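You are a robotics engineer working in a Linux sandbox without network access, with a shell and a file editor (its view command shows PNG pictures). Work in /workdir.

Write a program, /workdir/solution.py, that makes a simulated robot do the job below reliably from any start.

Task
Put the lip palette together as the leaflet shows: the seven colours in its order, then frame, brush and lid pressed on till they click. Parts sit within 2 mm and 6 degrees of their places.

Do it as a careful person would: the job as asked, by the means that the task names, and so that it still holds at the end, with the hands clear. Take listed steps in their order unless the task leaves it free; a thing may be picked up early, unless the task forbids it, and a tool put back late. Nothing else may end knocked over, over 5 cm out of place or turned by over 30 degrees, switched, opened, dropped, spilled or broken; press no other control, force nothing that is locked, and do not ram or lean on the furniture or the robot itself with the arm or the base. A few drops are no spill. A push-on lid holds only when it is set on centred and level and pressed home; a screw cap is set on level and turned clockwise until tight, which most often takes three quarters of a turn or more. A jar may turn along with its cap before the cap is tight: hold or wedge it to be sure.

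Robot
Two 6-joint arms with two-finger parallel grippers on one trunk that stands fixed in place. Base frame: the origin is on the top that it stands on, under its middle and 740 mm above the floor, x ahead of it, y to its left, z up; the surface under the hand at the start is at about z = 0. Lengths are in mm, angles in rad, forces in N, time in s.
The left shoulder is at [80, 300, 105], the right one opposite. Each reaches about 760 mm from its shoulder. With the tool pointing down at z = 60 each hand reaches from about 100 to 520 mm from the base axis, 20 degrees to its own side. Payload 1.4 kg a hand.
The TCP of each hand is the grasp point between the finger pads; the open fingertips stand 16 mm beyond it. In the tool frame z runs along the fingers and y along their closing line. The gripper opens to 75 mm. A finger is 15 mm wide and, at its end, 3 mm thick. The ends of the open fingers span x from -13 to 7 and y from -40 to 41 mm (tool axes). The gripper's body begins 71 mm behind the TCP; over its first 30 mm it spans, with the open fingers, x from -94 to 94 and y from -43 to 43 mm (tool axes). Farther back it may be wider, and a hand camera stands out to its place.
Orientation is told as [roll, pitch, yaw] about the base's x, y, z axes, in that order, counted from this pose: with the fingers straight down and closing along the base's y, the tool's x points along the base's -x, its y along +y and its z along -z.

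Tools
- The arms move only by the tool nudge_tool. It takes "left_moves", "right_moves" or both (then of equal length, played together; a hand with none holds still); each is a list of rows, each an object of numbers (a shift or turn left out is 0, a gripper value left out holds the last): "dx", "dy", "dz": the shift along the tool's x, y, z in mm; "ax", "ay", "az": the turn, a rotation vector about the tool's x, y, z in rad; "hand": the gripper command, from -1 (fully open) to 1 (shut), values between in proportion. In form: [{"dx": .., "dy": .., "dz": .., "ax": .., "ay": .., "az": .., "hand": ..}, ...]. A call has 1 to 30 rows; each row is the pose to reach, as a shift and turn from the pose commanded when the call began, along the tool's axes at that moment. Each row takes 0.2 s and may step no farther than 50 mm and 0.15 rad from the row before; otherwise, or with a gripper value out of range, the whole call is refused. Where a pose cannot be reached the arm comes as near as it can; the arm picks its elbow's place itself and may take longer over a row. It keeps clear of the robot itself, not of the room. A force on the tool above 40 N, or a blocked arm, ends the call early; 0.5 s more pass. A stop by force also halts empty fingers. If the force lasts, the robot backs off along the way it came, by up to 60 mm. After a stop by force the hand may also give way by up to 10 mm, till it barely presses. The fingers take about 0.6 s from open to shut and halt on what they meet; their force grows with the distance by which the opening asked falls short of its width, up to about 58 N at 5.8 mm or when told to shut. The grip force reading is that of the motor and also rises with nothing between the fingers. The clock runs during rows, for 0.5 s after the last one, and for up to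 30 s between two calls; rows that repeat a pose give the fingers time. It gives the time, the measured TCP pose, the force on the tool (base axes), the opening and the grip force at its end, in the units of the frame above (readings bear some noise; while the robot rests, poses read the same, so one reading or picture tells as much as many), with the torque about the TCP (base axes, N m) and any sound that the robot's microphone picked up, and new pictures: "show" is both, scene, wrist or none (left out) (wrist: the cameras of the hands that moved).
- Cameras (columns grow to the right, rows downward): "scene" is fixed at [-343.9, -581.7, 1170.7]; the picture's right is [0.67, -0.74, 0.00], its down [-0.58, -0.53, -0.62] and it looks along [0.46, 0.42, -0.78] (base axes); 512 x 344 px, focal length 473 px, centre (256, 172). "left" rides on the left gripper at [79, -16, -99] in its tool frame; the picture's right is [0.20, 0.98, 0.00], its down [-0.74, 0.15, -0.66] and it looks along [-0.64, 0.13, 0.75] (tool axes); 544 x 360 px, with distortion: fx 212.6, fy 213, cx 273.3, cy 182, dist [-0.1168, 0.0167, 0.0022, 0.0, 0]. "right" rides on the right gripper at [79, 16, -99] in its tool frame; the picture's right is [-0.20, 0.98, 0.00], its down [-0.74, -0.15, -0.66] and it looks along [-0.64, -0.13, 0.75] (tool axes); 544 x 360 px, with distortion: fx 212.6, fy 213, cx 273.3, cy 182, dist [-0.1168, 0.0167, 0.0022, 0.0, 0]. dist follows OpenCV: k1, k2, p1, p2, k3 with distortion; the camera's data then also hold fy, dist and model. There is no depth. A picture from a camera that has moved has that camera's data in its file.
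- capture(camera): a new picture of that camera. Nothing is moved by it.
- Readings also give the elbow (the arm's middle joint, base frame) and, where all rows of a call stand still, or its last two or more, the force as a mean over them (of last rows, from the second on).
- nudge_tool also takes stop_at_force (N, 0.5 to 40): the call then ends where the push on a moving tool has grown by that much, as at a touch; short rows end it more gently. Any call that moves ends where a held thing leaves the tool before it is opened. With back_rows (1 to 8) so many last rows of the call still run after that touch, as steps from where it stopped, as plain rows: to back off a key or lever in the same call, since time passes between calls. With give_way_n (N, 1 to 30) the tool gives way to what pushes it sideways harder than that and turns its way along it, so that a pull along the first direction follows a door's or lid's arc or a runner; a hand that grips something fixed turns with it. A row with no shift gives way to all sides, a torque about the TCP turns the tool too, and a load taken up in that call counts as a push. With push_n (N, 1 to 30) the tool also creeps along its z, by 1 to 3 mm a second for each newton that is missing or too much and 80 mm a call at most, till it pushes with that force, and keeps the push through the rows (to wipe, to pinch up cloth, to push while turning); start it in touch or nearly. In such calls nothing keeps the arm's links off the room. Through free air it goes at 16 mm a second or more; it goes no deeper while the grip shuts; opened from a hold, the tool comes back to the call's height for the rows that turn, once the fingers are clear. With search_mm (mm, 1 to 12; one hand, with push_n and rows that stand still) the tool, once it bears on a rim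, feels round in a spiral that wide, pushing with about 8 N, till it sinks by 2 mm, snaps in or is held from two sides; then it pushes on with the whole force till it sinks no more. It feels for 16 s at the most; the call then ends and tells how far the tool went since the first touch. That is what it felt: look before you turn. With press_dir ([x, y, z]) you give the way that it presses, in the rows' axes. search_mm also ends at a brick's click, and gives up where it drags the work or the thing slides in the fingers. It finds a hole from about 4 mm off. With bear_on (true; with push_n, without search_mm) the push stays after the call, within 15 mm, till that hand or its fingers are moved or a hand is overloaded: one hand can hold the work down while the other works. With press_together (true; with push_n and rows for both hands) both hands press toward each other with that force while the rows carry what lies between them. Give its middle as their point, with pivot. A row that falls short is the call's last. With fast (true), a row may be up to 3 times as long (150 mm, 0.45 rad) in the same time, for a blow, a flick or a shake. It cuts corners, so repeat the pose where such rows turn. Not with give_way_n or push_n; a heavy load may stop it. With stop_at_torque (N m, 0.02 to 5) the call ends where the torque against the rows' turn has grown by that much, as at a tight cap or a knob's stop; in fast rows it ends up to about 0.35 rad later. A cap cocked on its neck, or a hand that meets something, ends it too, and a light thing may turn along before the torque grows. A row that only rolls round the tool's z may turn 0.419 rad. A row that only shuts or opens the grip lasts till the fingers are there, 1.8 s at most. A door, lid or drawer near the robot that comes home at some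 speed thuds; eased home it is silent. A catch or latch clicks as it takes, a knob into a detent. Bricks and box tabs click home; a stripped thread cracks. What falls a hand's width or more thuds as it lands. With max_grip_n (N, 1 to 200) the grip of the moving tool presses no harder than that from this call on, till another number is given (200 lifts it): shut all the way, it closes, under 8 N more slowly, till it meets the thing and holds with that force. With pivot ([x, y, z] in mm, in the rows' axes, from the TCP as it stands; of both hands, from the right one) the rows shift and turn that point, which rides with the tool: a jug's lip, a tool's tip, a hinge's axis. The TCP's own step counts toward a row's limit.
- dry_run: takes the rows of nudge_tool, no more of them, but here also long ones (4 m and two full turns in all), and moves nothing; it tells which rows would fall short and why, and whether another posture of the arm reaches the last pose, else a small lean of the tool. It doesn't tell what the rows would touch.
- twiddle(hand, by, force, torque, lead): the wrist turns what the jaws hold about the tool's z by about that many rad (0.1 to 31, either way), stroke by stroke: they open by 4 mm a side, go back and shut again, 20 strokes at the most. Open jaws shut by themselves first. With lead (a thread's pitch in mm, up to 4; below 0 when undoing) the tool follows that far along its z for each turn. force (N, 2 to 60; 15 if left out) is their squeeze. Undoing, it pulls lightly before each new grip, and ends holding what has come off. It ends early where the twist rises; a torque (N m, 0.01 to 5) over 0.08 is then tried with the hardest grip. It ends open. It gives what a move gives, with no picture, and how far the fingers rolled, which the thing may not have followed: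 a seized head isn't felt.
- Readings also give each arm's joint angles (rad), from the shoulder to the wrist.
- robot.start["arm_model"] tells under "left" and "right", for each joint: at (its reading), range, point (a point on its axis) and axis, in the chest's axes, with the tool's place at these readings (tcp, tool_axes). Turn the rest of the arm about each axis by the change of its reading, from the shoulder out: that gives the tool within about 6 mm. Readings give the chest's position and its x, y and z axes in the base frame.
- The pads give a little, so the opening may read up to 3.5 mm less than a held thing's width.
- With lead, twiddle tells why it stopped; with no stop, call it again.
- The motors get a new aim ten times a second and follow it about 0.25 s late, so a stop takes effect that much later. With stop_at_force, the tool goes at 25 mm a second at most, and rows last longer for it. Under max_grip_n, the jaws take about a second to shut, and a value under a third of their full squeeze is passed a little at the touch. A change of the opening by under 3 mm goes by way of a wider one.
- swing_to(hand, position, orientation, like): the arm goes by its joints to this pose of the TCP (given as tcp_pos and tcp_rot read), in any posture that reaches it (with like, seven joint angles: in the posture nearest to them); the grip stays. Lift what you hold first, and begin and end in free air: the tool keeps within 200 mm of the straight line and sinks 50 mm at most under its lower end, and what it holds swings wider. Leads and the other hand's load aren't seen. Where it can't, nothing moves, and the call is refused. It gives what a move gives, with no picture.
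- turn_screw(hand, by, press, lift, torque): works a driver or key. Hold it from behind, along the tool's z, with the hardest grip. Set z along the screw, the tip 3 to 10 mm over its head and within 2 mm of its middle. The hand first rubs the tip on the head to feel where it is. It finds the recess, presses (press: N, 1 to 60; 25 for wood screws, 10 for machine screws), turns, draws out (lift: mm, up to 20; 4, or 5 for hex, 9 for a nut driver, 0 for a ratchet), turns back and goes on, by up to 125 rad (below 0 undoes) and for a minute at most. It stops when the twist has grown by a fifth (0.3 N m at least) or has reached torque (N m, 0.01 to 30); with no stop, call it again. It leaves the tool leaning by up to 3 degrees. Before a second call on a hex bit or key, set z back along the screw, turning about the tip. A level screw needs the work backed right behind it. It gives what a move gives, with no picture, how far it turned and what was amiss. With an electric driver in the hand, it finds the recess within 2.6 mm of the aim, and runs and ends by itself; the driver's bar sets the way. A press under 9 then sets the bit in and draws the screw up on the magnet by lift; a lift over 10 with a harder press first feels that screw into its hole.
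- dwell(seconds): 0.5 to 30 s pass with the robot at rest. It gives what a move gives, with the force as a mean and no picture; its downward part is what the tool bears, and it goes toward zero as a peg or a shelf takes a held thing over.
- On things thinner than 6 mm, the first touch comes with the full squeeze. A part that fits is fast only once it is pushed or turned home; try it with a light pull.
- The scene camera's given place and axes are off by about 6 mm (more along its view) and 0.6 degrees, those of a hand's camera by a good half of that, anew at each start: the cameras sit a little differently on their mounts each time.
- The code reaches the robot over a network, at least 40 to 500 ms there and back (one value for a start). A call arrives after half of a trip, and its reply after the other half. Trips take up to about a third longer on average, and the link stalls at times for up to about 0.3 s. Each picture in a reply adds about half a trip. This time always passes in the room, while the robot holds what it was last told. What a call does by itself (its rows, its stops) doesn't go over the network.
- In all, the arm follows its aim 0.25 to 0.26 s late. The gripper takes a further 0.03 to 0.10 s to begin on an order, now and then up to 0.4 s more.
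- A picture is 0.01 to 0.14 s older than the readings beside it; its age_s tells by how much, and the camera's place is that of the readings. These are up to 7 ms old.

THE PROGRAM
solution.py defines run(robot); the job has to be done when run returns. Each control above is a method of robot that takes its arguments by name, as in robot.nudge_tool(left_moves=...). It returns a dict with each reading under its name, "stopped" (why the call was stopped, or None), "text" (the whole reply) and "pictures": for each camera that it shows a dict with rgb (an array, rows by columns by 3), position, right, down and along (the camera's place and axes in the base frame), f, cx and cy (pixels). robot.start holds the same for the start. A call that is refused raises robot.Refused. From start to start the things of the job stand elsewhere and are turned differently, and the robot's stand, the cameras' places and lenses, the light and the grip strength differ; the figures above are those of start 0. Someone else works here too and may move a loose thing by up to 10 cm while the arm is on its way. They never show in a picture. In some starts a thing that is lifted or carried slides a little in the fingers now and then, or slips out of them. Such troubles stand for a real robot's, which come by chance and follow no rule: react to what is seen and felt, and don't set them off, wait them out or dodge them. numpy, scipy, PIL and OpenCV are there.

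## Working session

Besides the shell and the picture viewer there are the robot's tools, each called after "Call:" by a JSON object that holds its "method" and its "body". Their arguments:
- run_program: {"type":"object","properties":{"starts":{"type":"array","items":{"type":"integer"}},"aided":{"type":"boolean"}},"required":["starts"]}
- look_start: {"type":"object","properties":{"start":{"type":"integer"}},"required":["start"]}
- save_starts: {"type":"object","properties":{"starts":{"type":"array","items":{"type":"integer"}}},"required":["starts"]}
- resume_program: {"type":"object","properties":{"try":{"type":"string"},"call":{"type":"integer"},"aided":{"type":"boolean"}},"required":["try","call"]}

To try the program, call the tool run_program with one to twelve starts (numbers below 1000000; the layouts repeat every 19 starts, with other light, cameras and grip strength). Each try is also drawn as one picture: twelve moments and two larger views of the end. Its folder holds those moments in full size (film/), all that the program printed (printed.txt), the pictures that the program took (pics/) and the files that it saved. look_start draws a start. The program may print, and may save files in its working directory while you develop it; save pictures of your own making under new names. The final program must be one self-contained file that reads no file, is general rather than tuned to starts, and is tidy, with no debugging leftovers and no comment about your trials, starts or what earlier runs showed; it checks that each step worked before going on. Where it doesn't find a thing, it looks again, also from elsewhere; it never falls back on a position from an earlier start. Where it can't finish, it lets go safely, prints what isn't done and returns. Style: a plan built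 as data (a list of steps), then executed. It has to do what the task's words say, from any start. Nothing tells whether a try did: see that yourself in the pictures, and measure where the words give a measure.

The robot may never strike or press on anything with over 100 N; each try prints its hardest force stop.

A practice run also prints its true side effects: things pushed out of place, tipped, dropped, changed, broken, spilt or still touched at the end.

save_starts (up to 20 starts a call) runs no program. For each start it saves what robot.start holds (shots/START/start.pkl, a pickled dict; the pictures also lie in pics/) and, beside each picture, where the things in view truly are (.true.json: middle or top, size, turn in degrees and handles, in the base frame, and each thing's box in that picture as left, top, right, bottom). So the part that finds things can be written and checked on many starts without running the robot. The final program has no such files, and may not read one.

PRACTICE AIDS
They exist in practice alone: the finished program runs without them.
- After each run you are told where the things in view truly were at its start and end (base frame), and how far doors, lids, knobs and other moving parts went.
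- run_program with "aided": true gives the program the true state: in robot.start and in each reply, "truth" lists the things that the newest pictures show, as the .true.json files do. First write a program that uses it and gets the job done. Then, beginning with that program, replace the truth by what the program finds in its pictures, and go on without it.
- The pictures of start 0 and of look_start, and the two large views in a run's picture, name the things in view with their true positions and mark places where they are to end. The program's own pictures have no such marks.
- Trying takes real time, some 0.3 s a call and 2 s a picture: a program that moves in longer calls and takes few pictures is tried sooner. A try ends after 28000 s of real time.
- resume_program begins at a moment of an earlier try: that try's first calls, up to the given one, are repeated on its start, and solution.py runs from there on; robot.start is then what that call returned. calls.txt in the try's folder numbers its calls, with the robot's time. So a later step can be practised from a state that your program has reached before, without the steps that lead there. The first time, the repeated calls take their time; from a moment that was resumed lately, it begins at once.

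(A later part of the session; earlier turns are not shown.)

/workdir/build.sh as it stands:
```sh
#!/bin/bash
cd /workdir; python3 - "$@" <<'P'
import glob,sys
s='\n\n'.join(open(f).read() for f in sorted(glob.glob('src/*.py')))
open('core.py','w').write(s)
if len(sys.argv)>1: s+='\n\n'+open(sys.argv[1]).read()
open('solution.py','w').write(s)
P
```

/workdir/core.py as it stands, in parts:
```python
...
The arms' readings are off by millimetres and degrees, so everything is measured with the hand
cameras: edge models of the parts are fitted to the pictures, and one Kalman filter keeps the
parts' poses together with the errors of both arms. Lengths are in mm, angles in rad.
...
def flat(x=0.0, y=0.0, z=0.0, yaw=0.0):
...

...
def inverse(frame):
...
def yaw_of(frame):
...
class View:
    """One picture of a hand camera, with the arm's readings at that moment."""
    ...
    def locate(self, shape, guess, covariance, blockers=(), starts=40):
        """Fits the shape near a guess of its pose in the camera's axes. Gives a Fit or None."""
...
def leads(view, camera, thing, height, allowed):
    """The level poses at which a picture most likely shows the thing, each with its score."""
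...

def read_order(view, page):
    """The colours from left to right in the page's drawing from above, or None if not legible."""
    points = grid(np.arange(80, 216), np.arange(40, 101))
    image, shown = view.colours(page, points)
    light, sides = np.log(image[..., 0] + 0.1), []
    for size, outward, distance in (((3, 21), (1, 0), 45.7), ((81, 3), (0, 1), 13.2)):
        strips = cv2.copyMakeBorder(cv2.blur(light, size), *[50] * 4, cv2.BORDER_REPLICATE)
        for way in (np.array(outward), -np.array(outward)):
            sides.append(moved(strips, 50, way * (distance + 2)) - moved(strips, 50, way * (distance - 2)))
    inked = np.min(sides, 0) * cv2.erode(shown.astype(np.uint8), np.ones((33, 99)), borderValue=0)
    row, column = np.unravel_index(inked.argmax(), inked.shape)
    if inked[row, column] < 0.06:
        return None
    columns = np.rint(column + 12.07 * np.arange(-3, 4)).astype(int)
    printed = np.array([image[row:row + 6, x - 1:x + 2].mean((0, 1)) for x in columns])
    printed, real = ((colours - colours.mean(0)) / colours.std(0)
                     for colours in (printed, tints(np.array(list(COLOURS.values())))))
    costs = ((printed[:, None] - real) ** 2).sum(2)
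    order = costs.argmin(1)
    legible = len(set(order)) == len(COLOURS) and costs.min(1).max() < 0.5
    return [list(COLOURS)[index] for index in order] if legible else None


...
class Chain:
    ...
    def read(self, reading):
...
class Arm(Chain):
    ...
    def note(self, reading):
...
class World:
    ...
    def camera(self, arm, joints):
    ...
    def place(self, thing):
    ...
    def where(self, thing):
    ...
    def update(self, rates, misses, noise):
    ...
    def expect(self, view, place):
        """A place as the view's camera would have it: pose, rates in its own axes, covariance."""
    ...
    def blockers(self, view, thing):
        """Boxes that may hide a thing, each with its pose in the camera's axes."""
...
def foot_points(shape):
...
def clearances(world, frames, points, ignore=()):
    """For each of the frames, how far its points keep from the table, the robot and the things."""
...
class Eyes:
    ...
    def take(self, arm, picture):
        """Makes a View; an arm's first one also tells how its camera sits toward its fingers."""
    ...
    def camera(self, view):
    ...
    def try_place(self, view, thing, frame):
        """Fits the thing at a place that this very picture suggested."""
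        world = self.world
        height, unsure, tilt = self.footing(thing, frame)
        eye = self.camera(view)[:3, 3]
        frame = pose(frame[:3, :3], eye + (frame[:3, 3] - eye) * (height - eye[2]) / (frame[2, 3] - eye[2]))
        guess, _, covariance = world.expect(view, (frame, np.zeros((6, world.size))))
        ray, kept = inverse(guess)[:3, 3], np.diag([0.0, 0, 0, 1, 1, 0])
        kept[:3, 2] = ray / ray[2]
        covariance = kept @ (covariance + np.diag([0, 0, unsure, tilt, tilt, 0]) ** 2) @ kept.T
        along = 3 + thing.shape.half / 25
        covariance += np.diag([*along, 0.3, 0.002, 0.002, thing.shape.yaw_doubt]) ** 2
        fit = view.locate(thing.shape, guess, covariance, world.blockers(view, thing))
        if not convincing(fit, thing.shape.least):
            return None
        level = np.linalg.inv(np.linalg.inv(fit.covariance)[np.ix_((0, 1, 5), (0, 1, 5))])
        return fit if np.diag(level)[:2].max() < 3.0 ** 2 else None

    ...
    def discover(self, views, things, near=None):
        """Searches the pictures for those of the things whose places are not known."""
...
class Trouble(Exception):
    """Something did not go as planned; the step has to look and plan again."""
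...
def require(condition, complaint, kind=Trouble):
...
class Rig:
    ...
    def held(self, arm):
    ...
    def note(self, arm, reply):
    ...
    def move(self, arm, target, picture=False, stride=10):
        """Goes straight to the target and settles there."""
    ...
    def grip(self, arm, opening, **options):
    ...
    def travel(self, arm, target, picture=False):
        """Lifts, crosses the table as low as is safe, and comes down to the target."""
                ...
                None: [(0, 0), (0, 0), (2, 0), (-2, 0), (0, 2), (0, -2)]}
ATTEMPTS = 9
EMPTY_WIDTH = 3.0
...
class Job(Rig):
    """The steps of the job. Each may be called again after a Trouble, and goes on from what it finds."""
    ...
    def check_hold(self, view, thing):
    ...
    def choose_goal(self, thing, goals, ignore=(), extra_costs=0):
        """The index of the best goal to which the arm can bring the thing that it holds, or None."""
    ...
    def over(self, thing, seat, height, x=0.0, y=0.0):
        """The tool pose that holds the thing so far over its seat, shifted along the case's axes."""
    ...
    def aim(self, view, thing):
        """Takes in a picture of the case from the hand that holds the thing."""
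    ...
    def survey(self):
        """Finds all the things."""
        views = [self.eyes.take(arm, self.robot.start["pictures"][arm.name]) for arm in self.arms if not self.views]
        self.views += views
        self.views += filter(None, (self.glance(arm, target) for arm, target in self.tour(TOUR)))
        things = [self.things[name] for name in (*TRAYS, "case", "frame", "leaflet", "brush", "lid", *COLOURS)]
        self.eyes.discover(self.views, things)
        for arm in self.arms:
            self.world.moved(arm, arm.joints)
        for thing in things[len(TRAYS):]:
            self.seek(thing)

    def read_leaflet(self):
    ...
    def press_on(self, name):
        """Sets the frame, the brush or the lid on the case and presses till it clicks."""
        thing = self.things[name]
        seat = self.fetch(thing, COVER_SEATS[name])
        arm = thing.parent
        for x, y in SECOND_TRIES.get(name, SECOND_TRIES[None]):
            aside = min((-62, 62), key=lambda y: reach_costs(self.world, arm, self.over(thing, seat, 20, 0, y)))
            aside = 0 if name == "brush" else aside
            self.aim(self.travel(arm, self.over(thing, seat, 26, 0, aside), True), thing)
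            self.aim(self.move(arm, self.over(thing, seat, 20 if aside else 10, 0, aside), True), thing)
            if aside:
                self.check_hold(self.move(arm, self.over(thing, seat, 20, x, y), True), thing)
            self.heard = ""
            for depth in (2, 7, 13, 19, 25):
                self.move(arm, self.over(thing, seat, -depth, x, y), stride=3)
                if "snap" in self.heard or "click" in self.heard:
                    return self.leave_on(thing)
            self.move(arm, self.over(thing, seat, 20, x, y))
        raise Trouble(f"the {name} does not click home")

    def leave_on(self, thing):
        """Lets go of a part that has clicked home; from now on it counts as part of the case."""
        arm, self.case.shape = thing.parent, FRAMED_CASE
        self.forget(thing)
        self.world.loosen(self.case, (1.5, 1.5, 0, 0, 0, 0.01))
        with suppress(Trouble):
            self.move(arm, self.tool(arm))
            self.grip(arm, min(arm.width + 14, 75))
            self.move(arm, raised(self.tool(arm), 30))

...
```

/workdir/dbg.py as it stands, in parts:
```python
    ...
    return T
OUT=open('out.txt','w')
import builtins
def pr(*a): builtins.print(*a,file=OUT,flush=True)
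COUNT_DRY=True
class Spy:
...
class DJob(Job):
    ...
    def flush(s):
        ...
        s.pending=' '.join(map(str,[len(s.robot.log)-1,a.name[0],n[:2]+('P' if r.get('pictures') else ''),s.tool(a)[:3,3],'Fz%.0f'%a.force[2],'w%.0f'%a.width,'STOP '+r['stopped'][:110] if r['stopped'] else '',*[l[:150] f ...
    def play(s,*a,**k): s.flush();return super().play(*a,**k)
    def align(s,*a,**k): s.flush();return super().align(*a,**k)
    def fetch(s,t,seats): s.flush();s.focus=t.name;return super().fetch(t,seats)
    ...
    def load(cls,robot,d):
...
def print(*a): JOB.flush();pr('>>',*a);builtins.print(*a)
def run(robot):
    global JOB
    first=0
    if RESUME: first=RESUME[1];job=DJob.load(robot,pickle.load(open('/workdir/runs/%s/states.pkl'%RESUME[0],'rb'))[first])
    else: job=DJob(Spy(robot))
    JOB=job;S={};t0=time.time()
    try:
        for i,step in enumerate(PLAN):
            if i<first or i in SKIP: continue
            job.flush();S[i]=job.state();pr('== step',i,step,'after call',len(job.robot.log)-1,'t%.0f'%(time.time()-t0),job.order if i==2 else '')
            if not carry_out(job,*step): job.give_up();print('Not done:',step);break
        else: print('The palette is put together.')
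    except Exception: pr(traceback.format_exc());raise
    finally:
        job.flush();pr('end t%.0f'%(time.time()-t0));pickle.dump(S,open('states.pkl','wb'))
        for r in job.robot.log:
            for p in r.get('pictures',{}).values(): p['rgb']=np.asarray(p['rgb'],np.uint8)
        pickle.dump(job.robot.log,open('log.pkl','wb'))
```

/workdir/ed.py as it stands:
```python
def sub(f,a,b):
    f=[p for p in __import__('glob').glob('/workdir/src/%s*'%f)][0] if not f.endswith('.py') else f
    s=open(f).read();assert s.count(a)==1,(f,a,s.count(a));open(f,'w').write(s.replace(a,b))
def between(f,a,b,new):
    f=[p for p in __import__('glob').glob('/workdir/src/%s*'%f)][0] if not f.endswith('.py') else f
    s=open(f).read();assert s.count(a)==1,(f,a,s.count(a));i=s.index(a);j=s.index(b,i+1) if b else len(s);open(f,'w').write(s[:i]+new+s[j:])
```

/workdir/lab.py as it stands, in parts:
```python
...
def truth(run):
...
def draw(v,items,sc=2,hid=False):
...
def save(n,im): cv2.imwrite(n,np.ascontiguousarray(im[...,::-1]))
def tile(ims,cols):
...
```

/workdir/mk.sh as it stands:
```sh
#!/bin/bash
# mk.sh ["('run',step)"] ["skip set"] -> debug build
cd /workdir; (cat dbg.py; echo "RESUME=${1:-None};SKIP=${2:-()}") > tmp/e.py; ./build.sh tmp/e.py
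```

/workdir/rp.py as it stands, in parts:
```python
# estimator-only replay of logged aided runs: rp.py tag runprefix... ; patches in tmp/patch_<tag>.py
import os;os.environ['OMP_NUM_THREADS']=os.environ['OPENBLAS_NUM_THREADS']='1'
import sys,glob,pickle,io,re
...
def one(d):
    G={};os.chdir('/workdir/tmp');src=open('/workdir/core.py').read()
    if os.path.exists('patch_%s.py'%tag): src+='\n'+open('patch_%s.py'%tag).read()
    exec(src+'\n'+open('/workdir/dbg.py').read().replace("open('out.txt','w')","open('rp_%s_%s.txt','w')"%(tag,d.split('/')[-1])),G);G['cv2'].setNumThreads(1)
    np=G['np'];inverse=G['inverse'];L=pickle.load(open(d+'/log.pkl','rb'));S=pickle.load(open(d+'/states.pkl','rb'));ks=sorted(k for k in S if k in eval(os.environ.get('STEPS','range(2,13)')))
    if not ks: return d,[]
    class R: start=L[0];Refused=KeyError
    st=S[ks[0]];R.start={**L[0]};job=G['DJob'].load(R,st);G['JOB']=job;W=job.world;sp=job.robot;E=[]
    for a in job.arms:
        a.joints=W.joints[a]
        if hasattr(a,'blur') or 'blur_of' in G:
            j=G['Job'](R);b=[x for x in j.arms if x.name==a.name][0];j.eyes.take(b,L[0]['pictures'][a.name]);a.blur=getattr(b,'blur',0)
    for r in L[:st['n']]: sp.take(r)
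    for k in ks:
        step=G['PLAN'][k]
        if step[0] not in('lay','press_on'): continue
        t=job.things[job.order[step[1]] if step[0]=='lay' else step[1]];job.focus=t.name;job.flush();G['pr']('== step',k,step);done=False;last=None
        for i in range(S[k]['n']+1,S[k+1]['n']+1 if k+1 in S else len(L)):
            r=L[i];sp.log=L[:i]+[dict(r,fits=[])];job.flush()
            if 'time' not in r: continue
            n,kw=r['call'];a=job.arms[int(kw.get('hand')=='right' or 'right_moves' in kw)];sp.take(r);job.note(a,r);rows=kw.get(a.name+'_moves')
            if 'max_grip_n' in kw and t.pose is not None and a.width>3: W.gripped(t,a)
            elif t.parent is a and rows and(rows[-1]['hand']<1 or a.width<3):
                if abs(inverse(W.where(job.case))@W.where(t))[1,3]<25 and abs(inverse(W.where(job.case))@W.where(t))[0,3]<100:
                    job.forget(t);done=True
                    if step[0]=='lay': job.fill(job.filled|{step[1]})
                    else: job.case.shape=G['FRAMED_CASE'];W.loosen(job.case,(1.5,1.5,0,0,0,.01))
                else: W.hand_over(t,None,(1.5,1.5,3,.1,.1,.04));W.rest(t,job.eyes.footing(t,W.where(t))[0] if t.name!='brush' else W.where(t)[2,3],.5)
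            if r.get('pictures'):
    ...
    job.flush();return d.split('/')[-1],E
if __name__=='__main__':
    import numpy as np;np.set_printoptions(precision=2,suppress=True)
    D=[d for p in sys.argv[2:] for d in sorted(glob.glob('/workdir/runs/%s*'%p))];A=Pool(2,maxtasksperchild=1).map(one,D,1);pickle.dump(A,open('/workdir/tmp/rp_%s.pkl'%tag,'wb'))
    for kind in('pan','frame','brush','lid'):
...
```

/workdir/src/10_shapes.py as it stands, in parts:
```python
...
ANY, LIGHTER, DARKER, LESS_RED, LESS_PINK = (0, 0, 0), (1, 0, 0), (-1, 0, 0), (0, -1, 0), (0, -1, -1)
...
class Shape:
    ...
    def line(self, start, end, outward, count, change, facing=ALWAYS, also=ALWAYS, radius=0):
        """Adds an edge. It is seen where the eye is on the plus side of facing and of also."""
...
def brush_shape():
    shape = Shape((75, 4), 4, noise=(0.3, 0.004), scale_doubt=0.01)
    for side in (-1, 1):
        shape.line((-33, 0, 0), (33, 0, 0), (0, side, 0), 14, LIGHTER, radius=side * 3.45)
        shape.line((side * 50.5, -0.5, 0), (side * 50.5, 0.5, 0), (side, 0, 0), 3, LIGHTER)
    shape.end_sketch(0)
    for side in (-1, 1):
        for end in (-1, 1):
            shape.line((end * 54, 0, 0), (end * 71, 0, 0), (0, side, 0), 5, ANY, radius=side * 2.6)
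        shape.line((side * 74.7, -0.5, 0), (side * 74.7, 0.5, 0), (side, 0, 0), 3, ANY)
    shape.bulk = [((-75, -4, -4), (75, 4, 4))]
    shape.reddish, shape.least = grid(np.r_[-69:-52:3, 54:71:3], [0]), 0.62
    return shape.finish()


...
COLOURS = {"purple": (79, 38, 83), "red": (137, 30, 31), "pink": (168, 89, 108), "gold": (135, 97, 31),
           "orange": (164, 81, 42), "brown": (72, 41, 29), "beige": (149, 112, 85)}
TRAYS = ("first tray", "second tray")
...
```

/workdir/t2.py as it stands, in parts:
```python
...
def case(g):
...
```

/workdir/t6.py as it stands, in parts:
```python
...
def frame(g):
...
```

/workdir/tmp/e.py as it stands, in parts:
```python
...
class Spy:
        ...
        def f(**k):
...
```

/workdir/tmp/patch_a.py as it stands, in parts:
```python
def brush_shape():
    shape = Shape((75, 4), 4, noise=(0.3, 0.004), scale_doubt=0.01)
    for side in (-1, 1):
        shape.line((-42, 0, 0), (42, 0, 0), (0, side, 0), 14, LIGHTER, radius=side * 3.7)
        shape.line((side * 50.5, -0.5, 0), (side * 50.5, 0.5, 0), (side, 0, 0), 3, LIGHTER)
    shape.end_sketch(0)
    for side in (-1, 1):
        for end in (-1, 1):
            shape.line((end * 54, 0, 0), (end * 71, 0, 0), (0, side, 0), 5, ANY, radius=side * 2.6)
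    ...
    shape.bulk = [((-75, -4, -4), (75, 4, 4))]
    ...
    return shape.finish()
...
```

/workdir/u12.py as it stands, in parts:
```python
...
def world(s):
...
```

```bash
cd /workdir && python3 - <<'E'
from ed import *
sub('10','shape.line((-33, 0, 0), (33, 0, 0), (0, side, 0), 14, LIGHTER, radius=side * 3.45)','shape.line((-42, 0, 0), (42, 0, 0), (0, side, 0), 14, LIGHTER, radius=side * 3.7)')
between('70','''            aside = min((-62, 62), key=lambda''','''            self.heard = ""''',
'''            if name == "brush":
                self.aim(self.travel(arm, self.over(thing, seat, 26), True), thing)
                self.aim(self.move(arm, self.over(thing, seat, 10), True), thing)
            else:
                aside = self.choose_aside(thing, seat)
                self.aim(self.travel(arm, self.over(thing, seat, 26, *aside), True), thing)
                self.aim(self.move(arm, self.over(thing, seat, 20, *aside), True), thing)
                self.check_hold(self.move(arm, self.over(thing, seat, 20, x, y), True), thing)
''')
sub('70','''    def leave_on(self, thing):''','''    def choose_aside(self, thing, seat):
        """Where beside its seat to hold a part that would hide the case."""
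        goals = np.array([self.world.where(self.case) @ flat(x, y, 20) @ seat for x, y in ASIDES])
        crowded = clearances(self.world, goals, foot_points(thing.shape), (thing, self.case)) < 4
        index = self.choose_goal(thing, goals, [self.case], 10 * crowded + np.abs(ASIDES)[:, 0] / 10)
        require(index is not None, f"there is no room beside the case for the {thing.name}")
        return ASIDES[index]

    def leave_on(self, thing):''')
sub('70','ATTEMPTS = 9','ASIDES = list(product((0, -40, 40), (-62, 62)))\nATTEMPTS = 9')
E
./mk.sh; sed -n '1,/== step 2/p' runs/025_start36/out.txt | cut -c1-190 | grep -v "nu \[" | cut -c1-170
```

```text
== step 0 ('survey',) after call 0 t0 
2 r sw [ 398.  -296.6  116.7] Fz-0 w75  
5 l sw [187.6 628.1 107.1] Fz-1 w75  
6 l nuP [329.6 280.2 139.5] Fz-1 w75  
7 l nuP [329.4  89.8 130. ] Fz-0 w75  
8 l nuP [260.4 -10.2 129.9] Fz0 w75  
9 l nuP [260.2 150.5 140.1] Fz2 w75  
10 l nuP [260.  330.2 140.5] Fz1 w75  
12 l nuP [259.7 469.8 140. ] Fz-1 w75  
13 l nuP [209.5 590.2 129.9] Fz-2 w75  
15 r nuP [ 329.8 -280.   139.8] Fz-1 w75  
16 r nuP [329.3 -89.7 129.6] Fz-0 w75  
17 r nuP [260.9   9.7 129.8] Fz-0 w75  
18 r nuP [ 259.8 -150.3  140.2] Fz-0 w75  
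   ADOPT first tray v 17 q0.65 n54 m18 None -> [361.5  31.   -0. ] 88.0 [365.0, 32.0, 10.0] -90.0
   ADOPT second tray v 12 q0.67 n55 m20 None -> [352.6 525.7  -0. ] 3.0 [352.0, 527.0, 5.0] -87.0
   ADOPT case v 6 q0.53 n256 m58 None -> [319.5 276.6  -0. ] -88.0 [321.0, 279.0, 5.0] -88.0
   ADOPT frame v 8 q0.63 n123 m39 None -> [140.4  14.1  -0. ] -64.0 [144.0, 15.0, 10.0] -64.0
   ADOPT brush v 8 q0.75 n60 m26 None -> [453.7  30.5  14.7] 90.0 [453.0, 32.0, 19.0] -90.0
   ADOPT lid v 16 q0.69 n89 m34 None -> [380.5  31.8   5. ] 91.0 [379.0, 32.0, 13.0] -90.0
   ADOPT purple v 13 q0.69 n48 m17 None -> [363.1 614.1   5. ] 85.0 [364.0, 614.0, 12.0] 86.0
   ADOPT red v 10 q0.66 n42 m15 None -> [455.8 268.7  -0. ] 60.0 [457.0, 267.0, 7.0] -122.0
   ADOPT pink v 9 q0.79 n38 m19 None -> [210.4 184.4   0. ] 66.0 [210.0, 185.0, 7.0] -114.0
   ADOPT gold v 0 q0.78 n48 m22 None -> [159.2 485.7  -0. ] 51.0 [159.0, 486.0, 7.0] -129.0
   ADOPT orange v 6 q0.76 n46 m19 None -> [438.9 477.5   5. ] 34.0 [441.0, 480.0, 12.0] -145.0
   ADOPT brown v 9 q0.70 n48 m18 None -> [460.9 200.   -0. ] 47.0 [462.0, 200.0, 7.0] -132.0
   ADOPT beige v 0 q0.69 n41 m15 None -> [185.5 380.4   0. ] 147.0 [185.0, 381.0, 7.0] 147.0
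19 r nuP [ 259.7 -330.7  140. ] Fz-1 w75  cas:0.42/214 cas:0.54/88 cas:0.44/256 !fra:0.74/179/c30 
23 l nuP [249.9 180.  134.9] Fz0 w75  cas:0.38/255 
24 l nuP [188.8  99.4 129.2] Fz0 w75  
   ADOPT leaflet v 25 q0.55 n33 m8 None -> [521.8 330.   -0. ] -90.0 [617.0, 214.0, 133.0] -90.0
25 l nuP [339.7 129.  124.5] Fz1 w75  cas:0.61/57 
== step 1 ('read_leaflet',) after call 25 t341 
26 l nuP [360.5 179.5 114.3] Fz-2 w75  cas:0.47/253 !lea:0.34/58 
30 r nuP [361.3 179.8 112.6] Fz1 w75  cas:0.42/99/m14 !lea:0.37/61 
34 l nuP [331.   90.5 114.5] Fz-0 w75  cas:0.39/250 
38 r nuP [333.5  92.2 117.5] Fz2 w75  cas:0.41/250 !lea:0.30/51 
41 l nuP [331.1 269.9 114.5] Fz1 w75  cas:0.44/256 !lea:0.40/46 
44 l nuP [301.4 179.8 114.8] Fz0 w75  cas:0.37/256 !lea:0.31/53 
48 r nuP [302.1 180.9 118.8] Fz-2 w75  cas:0.36/254 !lea:0.36/59 
   ADOPT leaflet v 51 q0.61 n48 m15 None -> [521.2 198.4   0. ] -90.0 [617.0, 214.0, 133.0] -90.0
51 l nuP [408.4 321.2 119.1] Fz-1 w75  cas:0.66/89 
>> read_leaflet: the leaflet is not legible
== step 2 ('lay', 0) after call 51 t467 ['beige', 'gold', 'orange', 'pink', 'red', 'purple', 'brown']
```

```bash
cd /workdir; cat > rs.py <<'E'
# survey replay on logged runs: rs.py runprefix...
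import os;os.environ['OMP_NUM_THREADS']=os.environ['OPENBLAS_NUM_THREADS']='1'
import sys,glob,pickle,re
from multiprocessing import Pool
def one(d):
    G={};os.chdir('/workdir/tmp');exec(open('/workdir/core.py').read()+'\n'+open('/workdir/dbg.py').read().replace("open('out.txt','w')","open('rs_%s.txt','w')"%d.split('/')[-1]),G);G['cv2'].setNumThreads(1)
    np=G['np'];L=pickle.load(open(d+'/log.pkl','rb'))
    class R: start=L[0];Refused=KeyError
    sp=G['Spy'](R);job=G['DJob'](sp);G['JOB']=job;W=job.world
    for r in L[:20]: sp.take(r)
    V=[job.eyes.take(a,L[0]['pictures'][a.name]) for a in job.arms]
    for i,r in enumerate(L[1:40],1):
        if len(V)==15: break
        if 'time' not in r: continue
        n,kw=r['call'];a=job.arms[int(kw.get('hand')=='right' or 'right_moves' in kw)];sp.log=L[:i]+[dict(r,fits=[])];job.note(a,r)
        if r.get('pictures'): V.append(job.eyes.take(a,r['pictures'][a.name]))
    names=os.environ.get('NAMES');names=eval(names) if names else (*G['TRAYS'],"case","frame","leaflet","brush","lid",*G['COLOURS'])
    job.eyes.discover(V,[job.things[n] for n in names]);T=G['tposes'](sp.truth.values());o=[]
    if 'leaflet' in T: T['leaflet']=T['leaflet']@G['flat'](0,-96)
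    Q={m[1]:m[2] for m in re.finditer(r'ADOPT (.+?) v \d+ q(\S+)',open('rs_%s.txt'%d.split('/')[-1]).read())}
    for n in names:
        t=job.things[n]
        if t.pose is None: o.append(n+' MISSING');continue
        e=min(np.linalg.norm((W.where(t)-T[m])[:2,3]) for m in (G['TRAYS'] if 'tray' in n else [n]) if m in T) if n in T else -1
        if e>6 or float(Q[n])<t.shape.least+.06 or n=='leaflet': o.append('%s e%.0f q%s'%(n,e,Q[n]))
    lf=job.things['leaflet']
    if lf.pose is not None:
        rd=[G['read_order'](v,W.expect(v,W.place(lf))[0]@G['PAGE']) for v in V];o.append('reads %s'%[''.join(c[:2] for c in r) for r in rd if r])
    print(d[-11:],o,flush=True)
if __name__=='__main__':
    Pool(2,maxtasksperchild=1).map(one,[d for p in sys.argv[1:] for d in sorted(glob.glob('/workdir/runs/%s*'%p))],1)
E
(time python3 rs.py 025 024) > tmp/rs.out 2>&1 &
sleep 575; cat /workdir/tmp/rs.out
```

```text
025_start26 ['leaflet e1 q0.81', "reads ['begoorpirepubr', 'begoorpirepubr', 'begoorpirepubr', 'begoorpirepubr']"]
025_start27 ['second tray e2 q0.56', 'leaflet e2 q0.78', "reads ['begoorpirepubr', 'begoorpirepubr']"]
025_start28 ['leaflet e1 q0.71', "reads ['begoorpirepubr']"]
025_start29 ['leaflet e2 q0.81', "reads ['begoorpirepubr', 'begoorpirepubr', 'begoorpirepubr']"]
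025_start32 ['leaflet e3 q0.78', 'beige e3 q0.57', "reads ['begoorpirepubr', 'begoorpirepubr', 'begoorpirepubr']"]
025_start30 ['leaflet e1 q0.70', "reads ['begoorpirepubr', 'begoorpirepubr']"]
025_start34 ['leaflet e1 q0.67', "reads ['begoorpirepubr']"]
025_start33 ['leaflet e3 q0.70', "reads ['begoorpirepubr']"]
025_start36 ['leaflet MISSING']
025_start37 ['leaflet e0 q0.78', "reads ['begoorpirepubr', 'begoorpirepubr', 'begoorpirepubr', 'begoorpirepubr']"]
025_start54 ['leaflet e1 q0.74', "reads ['begoorpirepubr', 'begoorpirepubr', 'begoorpirepubr', 'begoorpirepubr']"]
024_start20 ['leaflet e3 q0.68', "reads ['begoorpirepubr']"]
024_start23 ['leaflet e2 q0.72', "reads ['begoorpirepubr']"]
024_start24 ['leaflet e3 q0.67', "reads ['begoorpirepubr']"]
024_start25 ['leaflet e1 q0.70', "reads ['begoorpirepubr']"]
024_start31 ['leaflet e1 q0.67', "reads ['begoorpirepubr']"]
024_start35 ['leaflet e1 q0.70', "reads ['begoorpirepubr', 'begoorpirepubr']"]

real	6m29.750s
user	12m0.870s
sys	0m8.542s
```

```bash
cd /workdir && python3 crop.py 025_start36 "[6,7,8,9,10,12,13,16,17]" none 1 0,0,544,360 3
```

```text
(no output)
```

View /workdir/tmp/a.png

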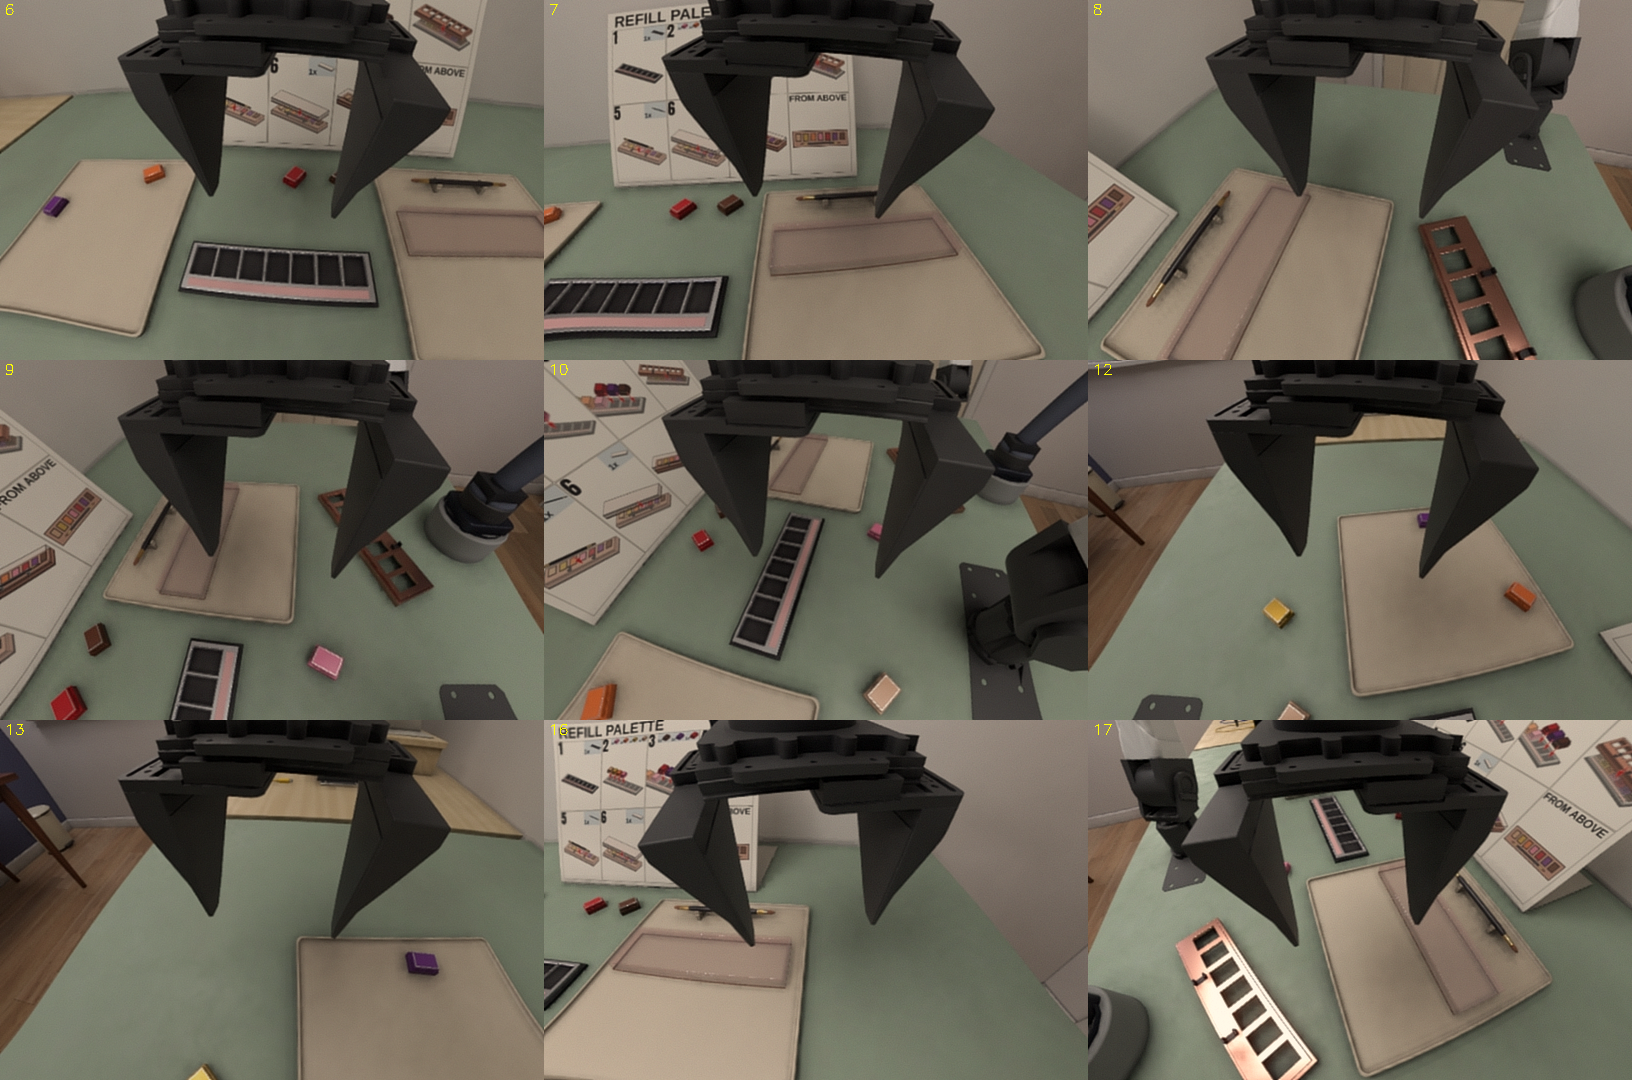

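```bash
cd /workdir && cat > w16.py <<'E'
from lab import *
import sys
run=sys.argv[1];d=glob.glob('runs/%s*'%run)[0];L=pickle.load(open(d+'/log.pkl','rb'))
class R: start=L[0];Refused=KeyError
job=Job(R);W=job.world;V=[job.eyes.take(a,L[0]['pictures'][a.name]) for a in job.arms];V[0].i=V[1].i=0
for i,r in enumerate(L[1:40],1):
    if len(V)==15: break
    if 'time' not in r: continue
    n,kw=r['call'];a=job.arms[int(kw.get('hand')=='right' or 'right_moves' in kw)];job.note(a,r)
    if r.get('pictures'): V.append(job.eyes.take(a,r['pictures'][a.name]));V[-1].i=i
job.eyes.discover(V,[job.things[n] for n in (*TRAYS,'case','frame')]);t=job.things['leaflet'];E=job.eyes
found=sorted([l for v in V for l in leads(v,E.camera(v),t,0,partial(E.possible,v,t,None))],key=lambda l:-l.score)
for l in found[:12]:
    o=[]
    for m in t.shape.mistakes:
        t.shape.least=.3;f=E.try_place(l.view,t,l.frame@m)
        if f: o.append('y%.0f q%.2f n%d m%.0f'%((E.camera(l.view)@f.pose)[1,3],f.quality,f.count,f.merit))
    print(l.view.i,'%.2f'%l.score,l.frame[:2,3].round(),np.degrees(yaw_of(l.frame)).round(),o)
E
python3 w16.py 025_start36
```

```text
7 0.14 [516. 200.] -90.0 ['y328 q0.40 n60 m5']
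9 0.13 [520. 199.] -90.0 []
23 0.11 [519. 215.] -90.0 []
6 0.11 [521. 201.] -90.0 ['y161 q0.41 n51 m5']
10 0.11 [525. 223.] -90.0 []
7 0.09 [516. 171.] -90.0 ['y328 q0.40 n60 m5']
9 0.09 [523. 199.] -90.0 []
17 0.09 [149. -62.] -62.0 []
23 0.08 [516. 215.] -90.0 []
6 0.07 [517. 172.] -90.0 []
10 0.07 [525. 302.] -90.0 []
17 0.06 [139. -45.] -62.0 []
```

```bash
cd /workdir && cat >> w16.py <<'E'
ims=[]
for v in V:
    if v.i in(6,7,9,10):
        p=inverse(E.camera(v))@flat(519,213,0,-np.pi/2);f=v.locate(t.shape,p,np.diag([4,4,1,.005,.005,.02])**2,W.blockers(v,t));print(v.i,f and (f.quality,f.count,(E.camera(v)@f.pose)[:3,3]))
        ims.append(draw(v,[(t.shape,p,(255,0,255))]+([(t.shape,f.pose,(0,255,255))] if f else []),1.6))
save('tmp/a.png',tile(ims,2))
E
python3 w16.py 025_start36 | tail -4
```

```text
6 (np.float64(0.6859057117748891), 38, array([519.913, 212.978,   0.066]))
7 (np.float64(0.6859963080016327), 59, array([519.803, 212.172,   0.709]))
9 (np.float64(0.7227699217509983), 39, array([521.703, 213.739,   0.145]))
10 (np.float64(0.7726089895339449), 30, array([521.529, 216.404,   0.207]))
```

View /workdir/tmp/a.png

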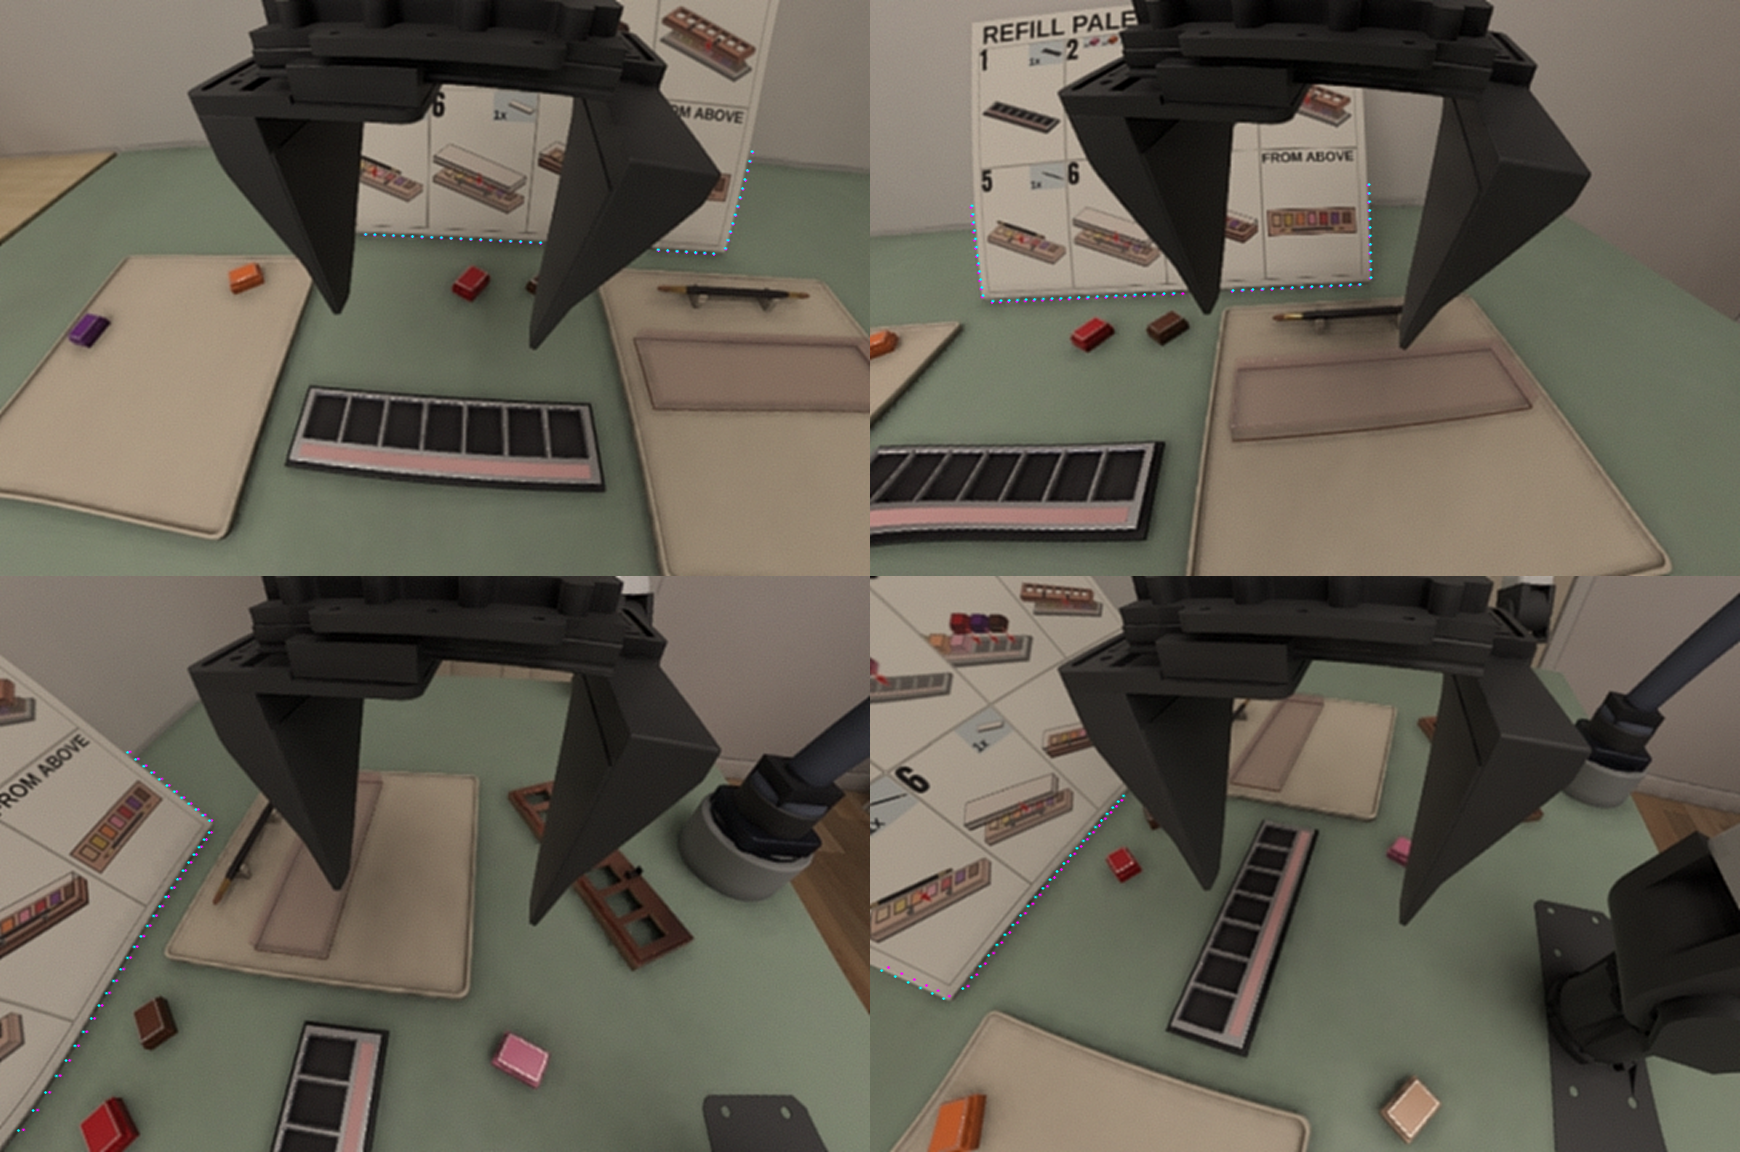

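```bash
cd /workdir && python3 - <<'E'
s=open('w16.py').read()
s=s[:s.index('for l in found[:12]')]+'''
old=View.locate
def loc(self,shape,guess,cov,bl=(),**k):
    f=old(self,shape,guess,cov,bl,**k)
    if f: level=np.linalg.inv(np.linalg.inv(f.covariance)[np.ix_((0,1,5),(0,1,5))]);print('   ',(E.camera(self)@guess)[:2,3].round(),(E.camera(self)@f.pose)[:3,3].round(),'q%.2f n%d m%.0f'%(f.quality,f.count,f.merit),np.sqrt(np.diag(level)),np.sqrt(np.diag(cov)))
    return f
View.locate=loc
for l in found[:4]:
    print(l.view.i)
    for m in t.shape.mistakes[3:6]: E.try_place(l.view,t,l.frame@m)
'''
open('w17.py','w').write(s)
E
python3 w17.py 025_start36
```

```text
7
    [516. 240.] [519. 213.   1.] q0.69 n59 m21 [2.45  3.08  0.015] [11.548  4.76   2.638  0.009  0.008  0.04 ]
    [516. 200.] [520. 212.   1.] q0.69 n59 m22 [2.447 3.096 0.015] [11.48   4.814  2.687  0.009  0.008  0.04 ]
    [516. 160.] [521. 146.  -1.] q0.57 n46 m11 [3.988 3.597 0.019] [11.431  4.903  2.767  0.009  0.008  0.04 ]
9
    [520. 239.] [521. 215.   1.] q0.72 n39 m15 [2.597 3.055 0.016] [11.402  4.259  2.754  0.008  0.008  0.04 ]
    [520. 199.] [523. 212.  -1.] q0.72 n39 m16 [2.665 3.071 0.016] [11.403  4.313  2.822  0.008  0.008  0.04 ]
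    [520. 159.] [522. 159.  -0.] q0.51 n45 m9 [3.869 3.106 0.016] [11.425  4.391  2.919  0.008  0.008  0.04 ]
23
    [519. 255.] [519. 247.  -0.] q0.47 n48 m8 [2.45  3.586 0.018] [11.417  5.206  2.862  0.008  0.007  0.04 ]
    [519. 215.] [518. 213.   0.] q0.74 n46 m20 [2.252 3.534 0.019] [11.401  5.293  2.933  0.008  0.007  0.04 ]
    [519. 175.] [525. 208.  -4.] q0.60 n47 m11 [2.297 3.676 0.019] [11.406  5.407  3.025  0.008  0.007  0.04 ]
6
    [521. 241.] [519. 229.   1.] q0.63 n33 m11 [3.388 3.227 0.016] [11.404  4.288  2.714  0.009  0.006  0.04 ]
    [521. 201.] [522. 211.  -1.] q0.68 n38 m14 [3.563 3.05  0.017] [11.427  4.321  2.755  0.009  0.006  0.04 ]
    [521. 161.] [520. 161.  -0.] q0.41 n51 m5 [2.491 2.858 0.015] [11.472  4.37   2.814  0.009  0.006  0.04 ]
```

```bash
cd /workdir && python3 - <<'E'
from ed import *
sub('55','return fit if np.diag(level)[:2].max() < 3.0 ** 2 else None','return fit if np.sqrt(np.diag(level)[:2].max()) < 2.2 + 3 * thing.shape.noise[0] else None')
sub('70','''        for arm in self.arms:
            with suppress(Trouble):
                if self.held(arm) is not None:
                    self.grip(arm, 0)
''','''        for arm in (arm for arm in self.arms if not arm.parked):
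            with suppress(Trouble):
                if self.held(arm) is not None:
                    self.grip(arm, 0)
''')
sub('dbg.py','''    def play(s,*a,**k): s.flush();return super().play(*a,**k)
''','''    def play(s,a,path,*b,**k):
        s.flush();t=s.held(a);w=FAULTS.get(t.name) if t else None
        if w is not None and len(path)>6 and a.opening==0 and np.abs(path[-1]-a.aim).max()>(.25 if w<1 else .01) and (w<1 or np.linalg.norm((s.world.where(t)-s.world.where(s.case))[:2,3])<110):
            del FAULTS[t.name];n=max(2,int((len(path)-6)*min(w,1)));super().play(a,path[:n][:30]);s.flush();pr('   FAULT',t.name,w)
            a.opening=min(75,a.width+9);super().play(a,[a.aim]*3);s.flush();a.opening=0;super().play(a,[a.aim]*2);a.aim,a.astray=a.joints,True;raise Trouble('injected slip')
        return super().play(a,path,*b,**k)
''')
sub('dbg.py','COUNT_DRY=True','COUNT_DRY=True;FAULTS={}')
sub('dbg.py','''    JOB=job;S={}''','''    if INJECT:
        rng=np.random.default_rng(int(abs(robot.start['left_tcp_pos'][2]*1000+robot.start['right_tcp_pos'][0]*10)))
        FAULTS.update({n:float(rng.choice([.3,.5,.7,.9,1,1])) for n in [*rng.choice(list(COLOURS),3,False),*rng.choice(['frame','brush','lid'],2,False)]});pr('FAULTS',FAULTS)
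    JOB=job;S={}''')
E
sed -i 's/SKIP=${2:-()}/SKIP=${2:-()};INJECT=${INJECT:-0}/' mk.sh; ./mk.sh; NAMES="(*G['TRAYS'],'case','frame','leaflet')" python3 rs.py 025_start36 025_start34
```

```text
025_start34 ['leaflet e1 q0.71', "reads ['begoorpirepubr']"]
025_start36 ['leaflet e2 q0.69', "reads ['begoorpirepubr', 'begoorpirepubr', 'begoorpirepubr']"]
```

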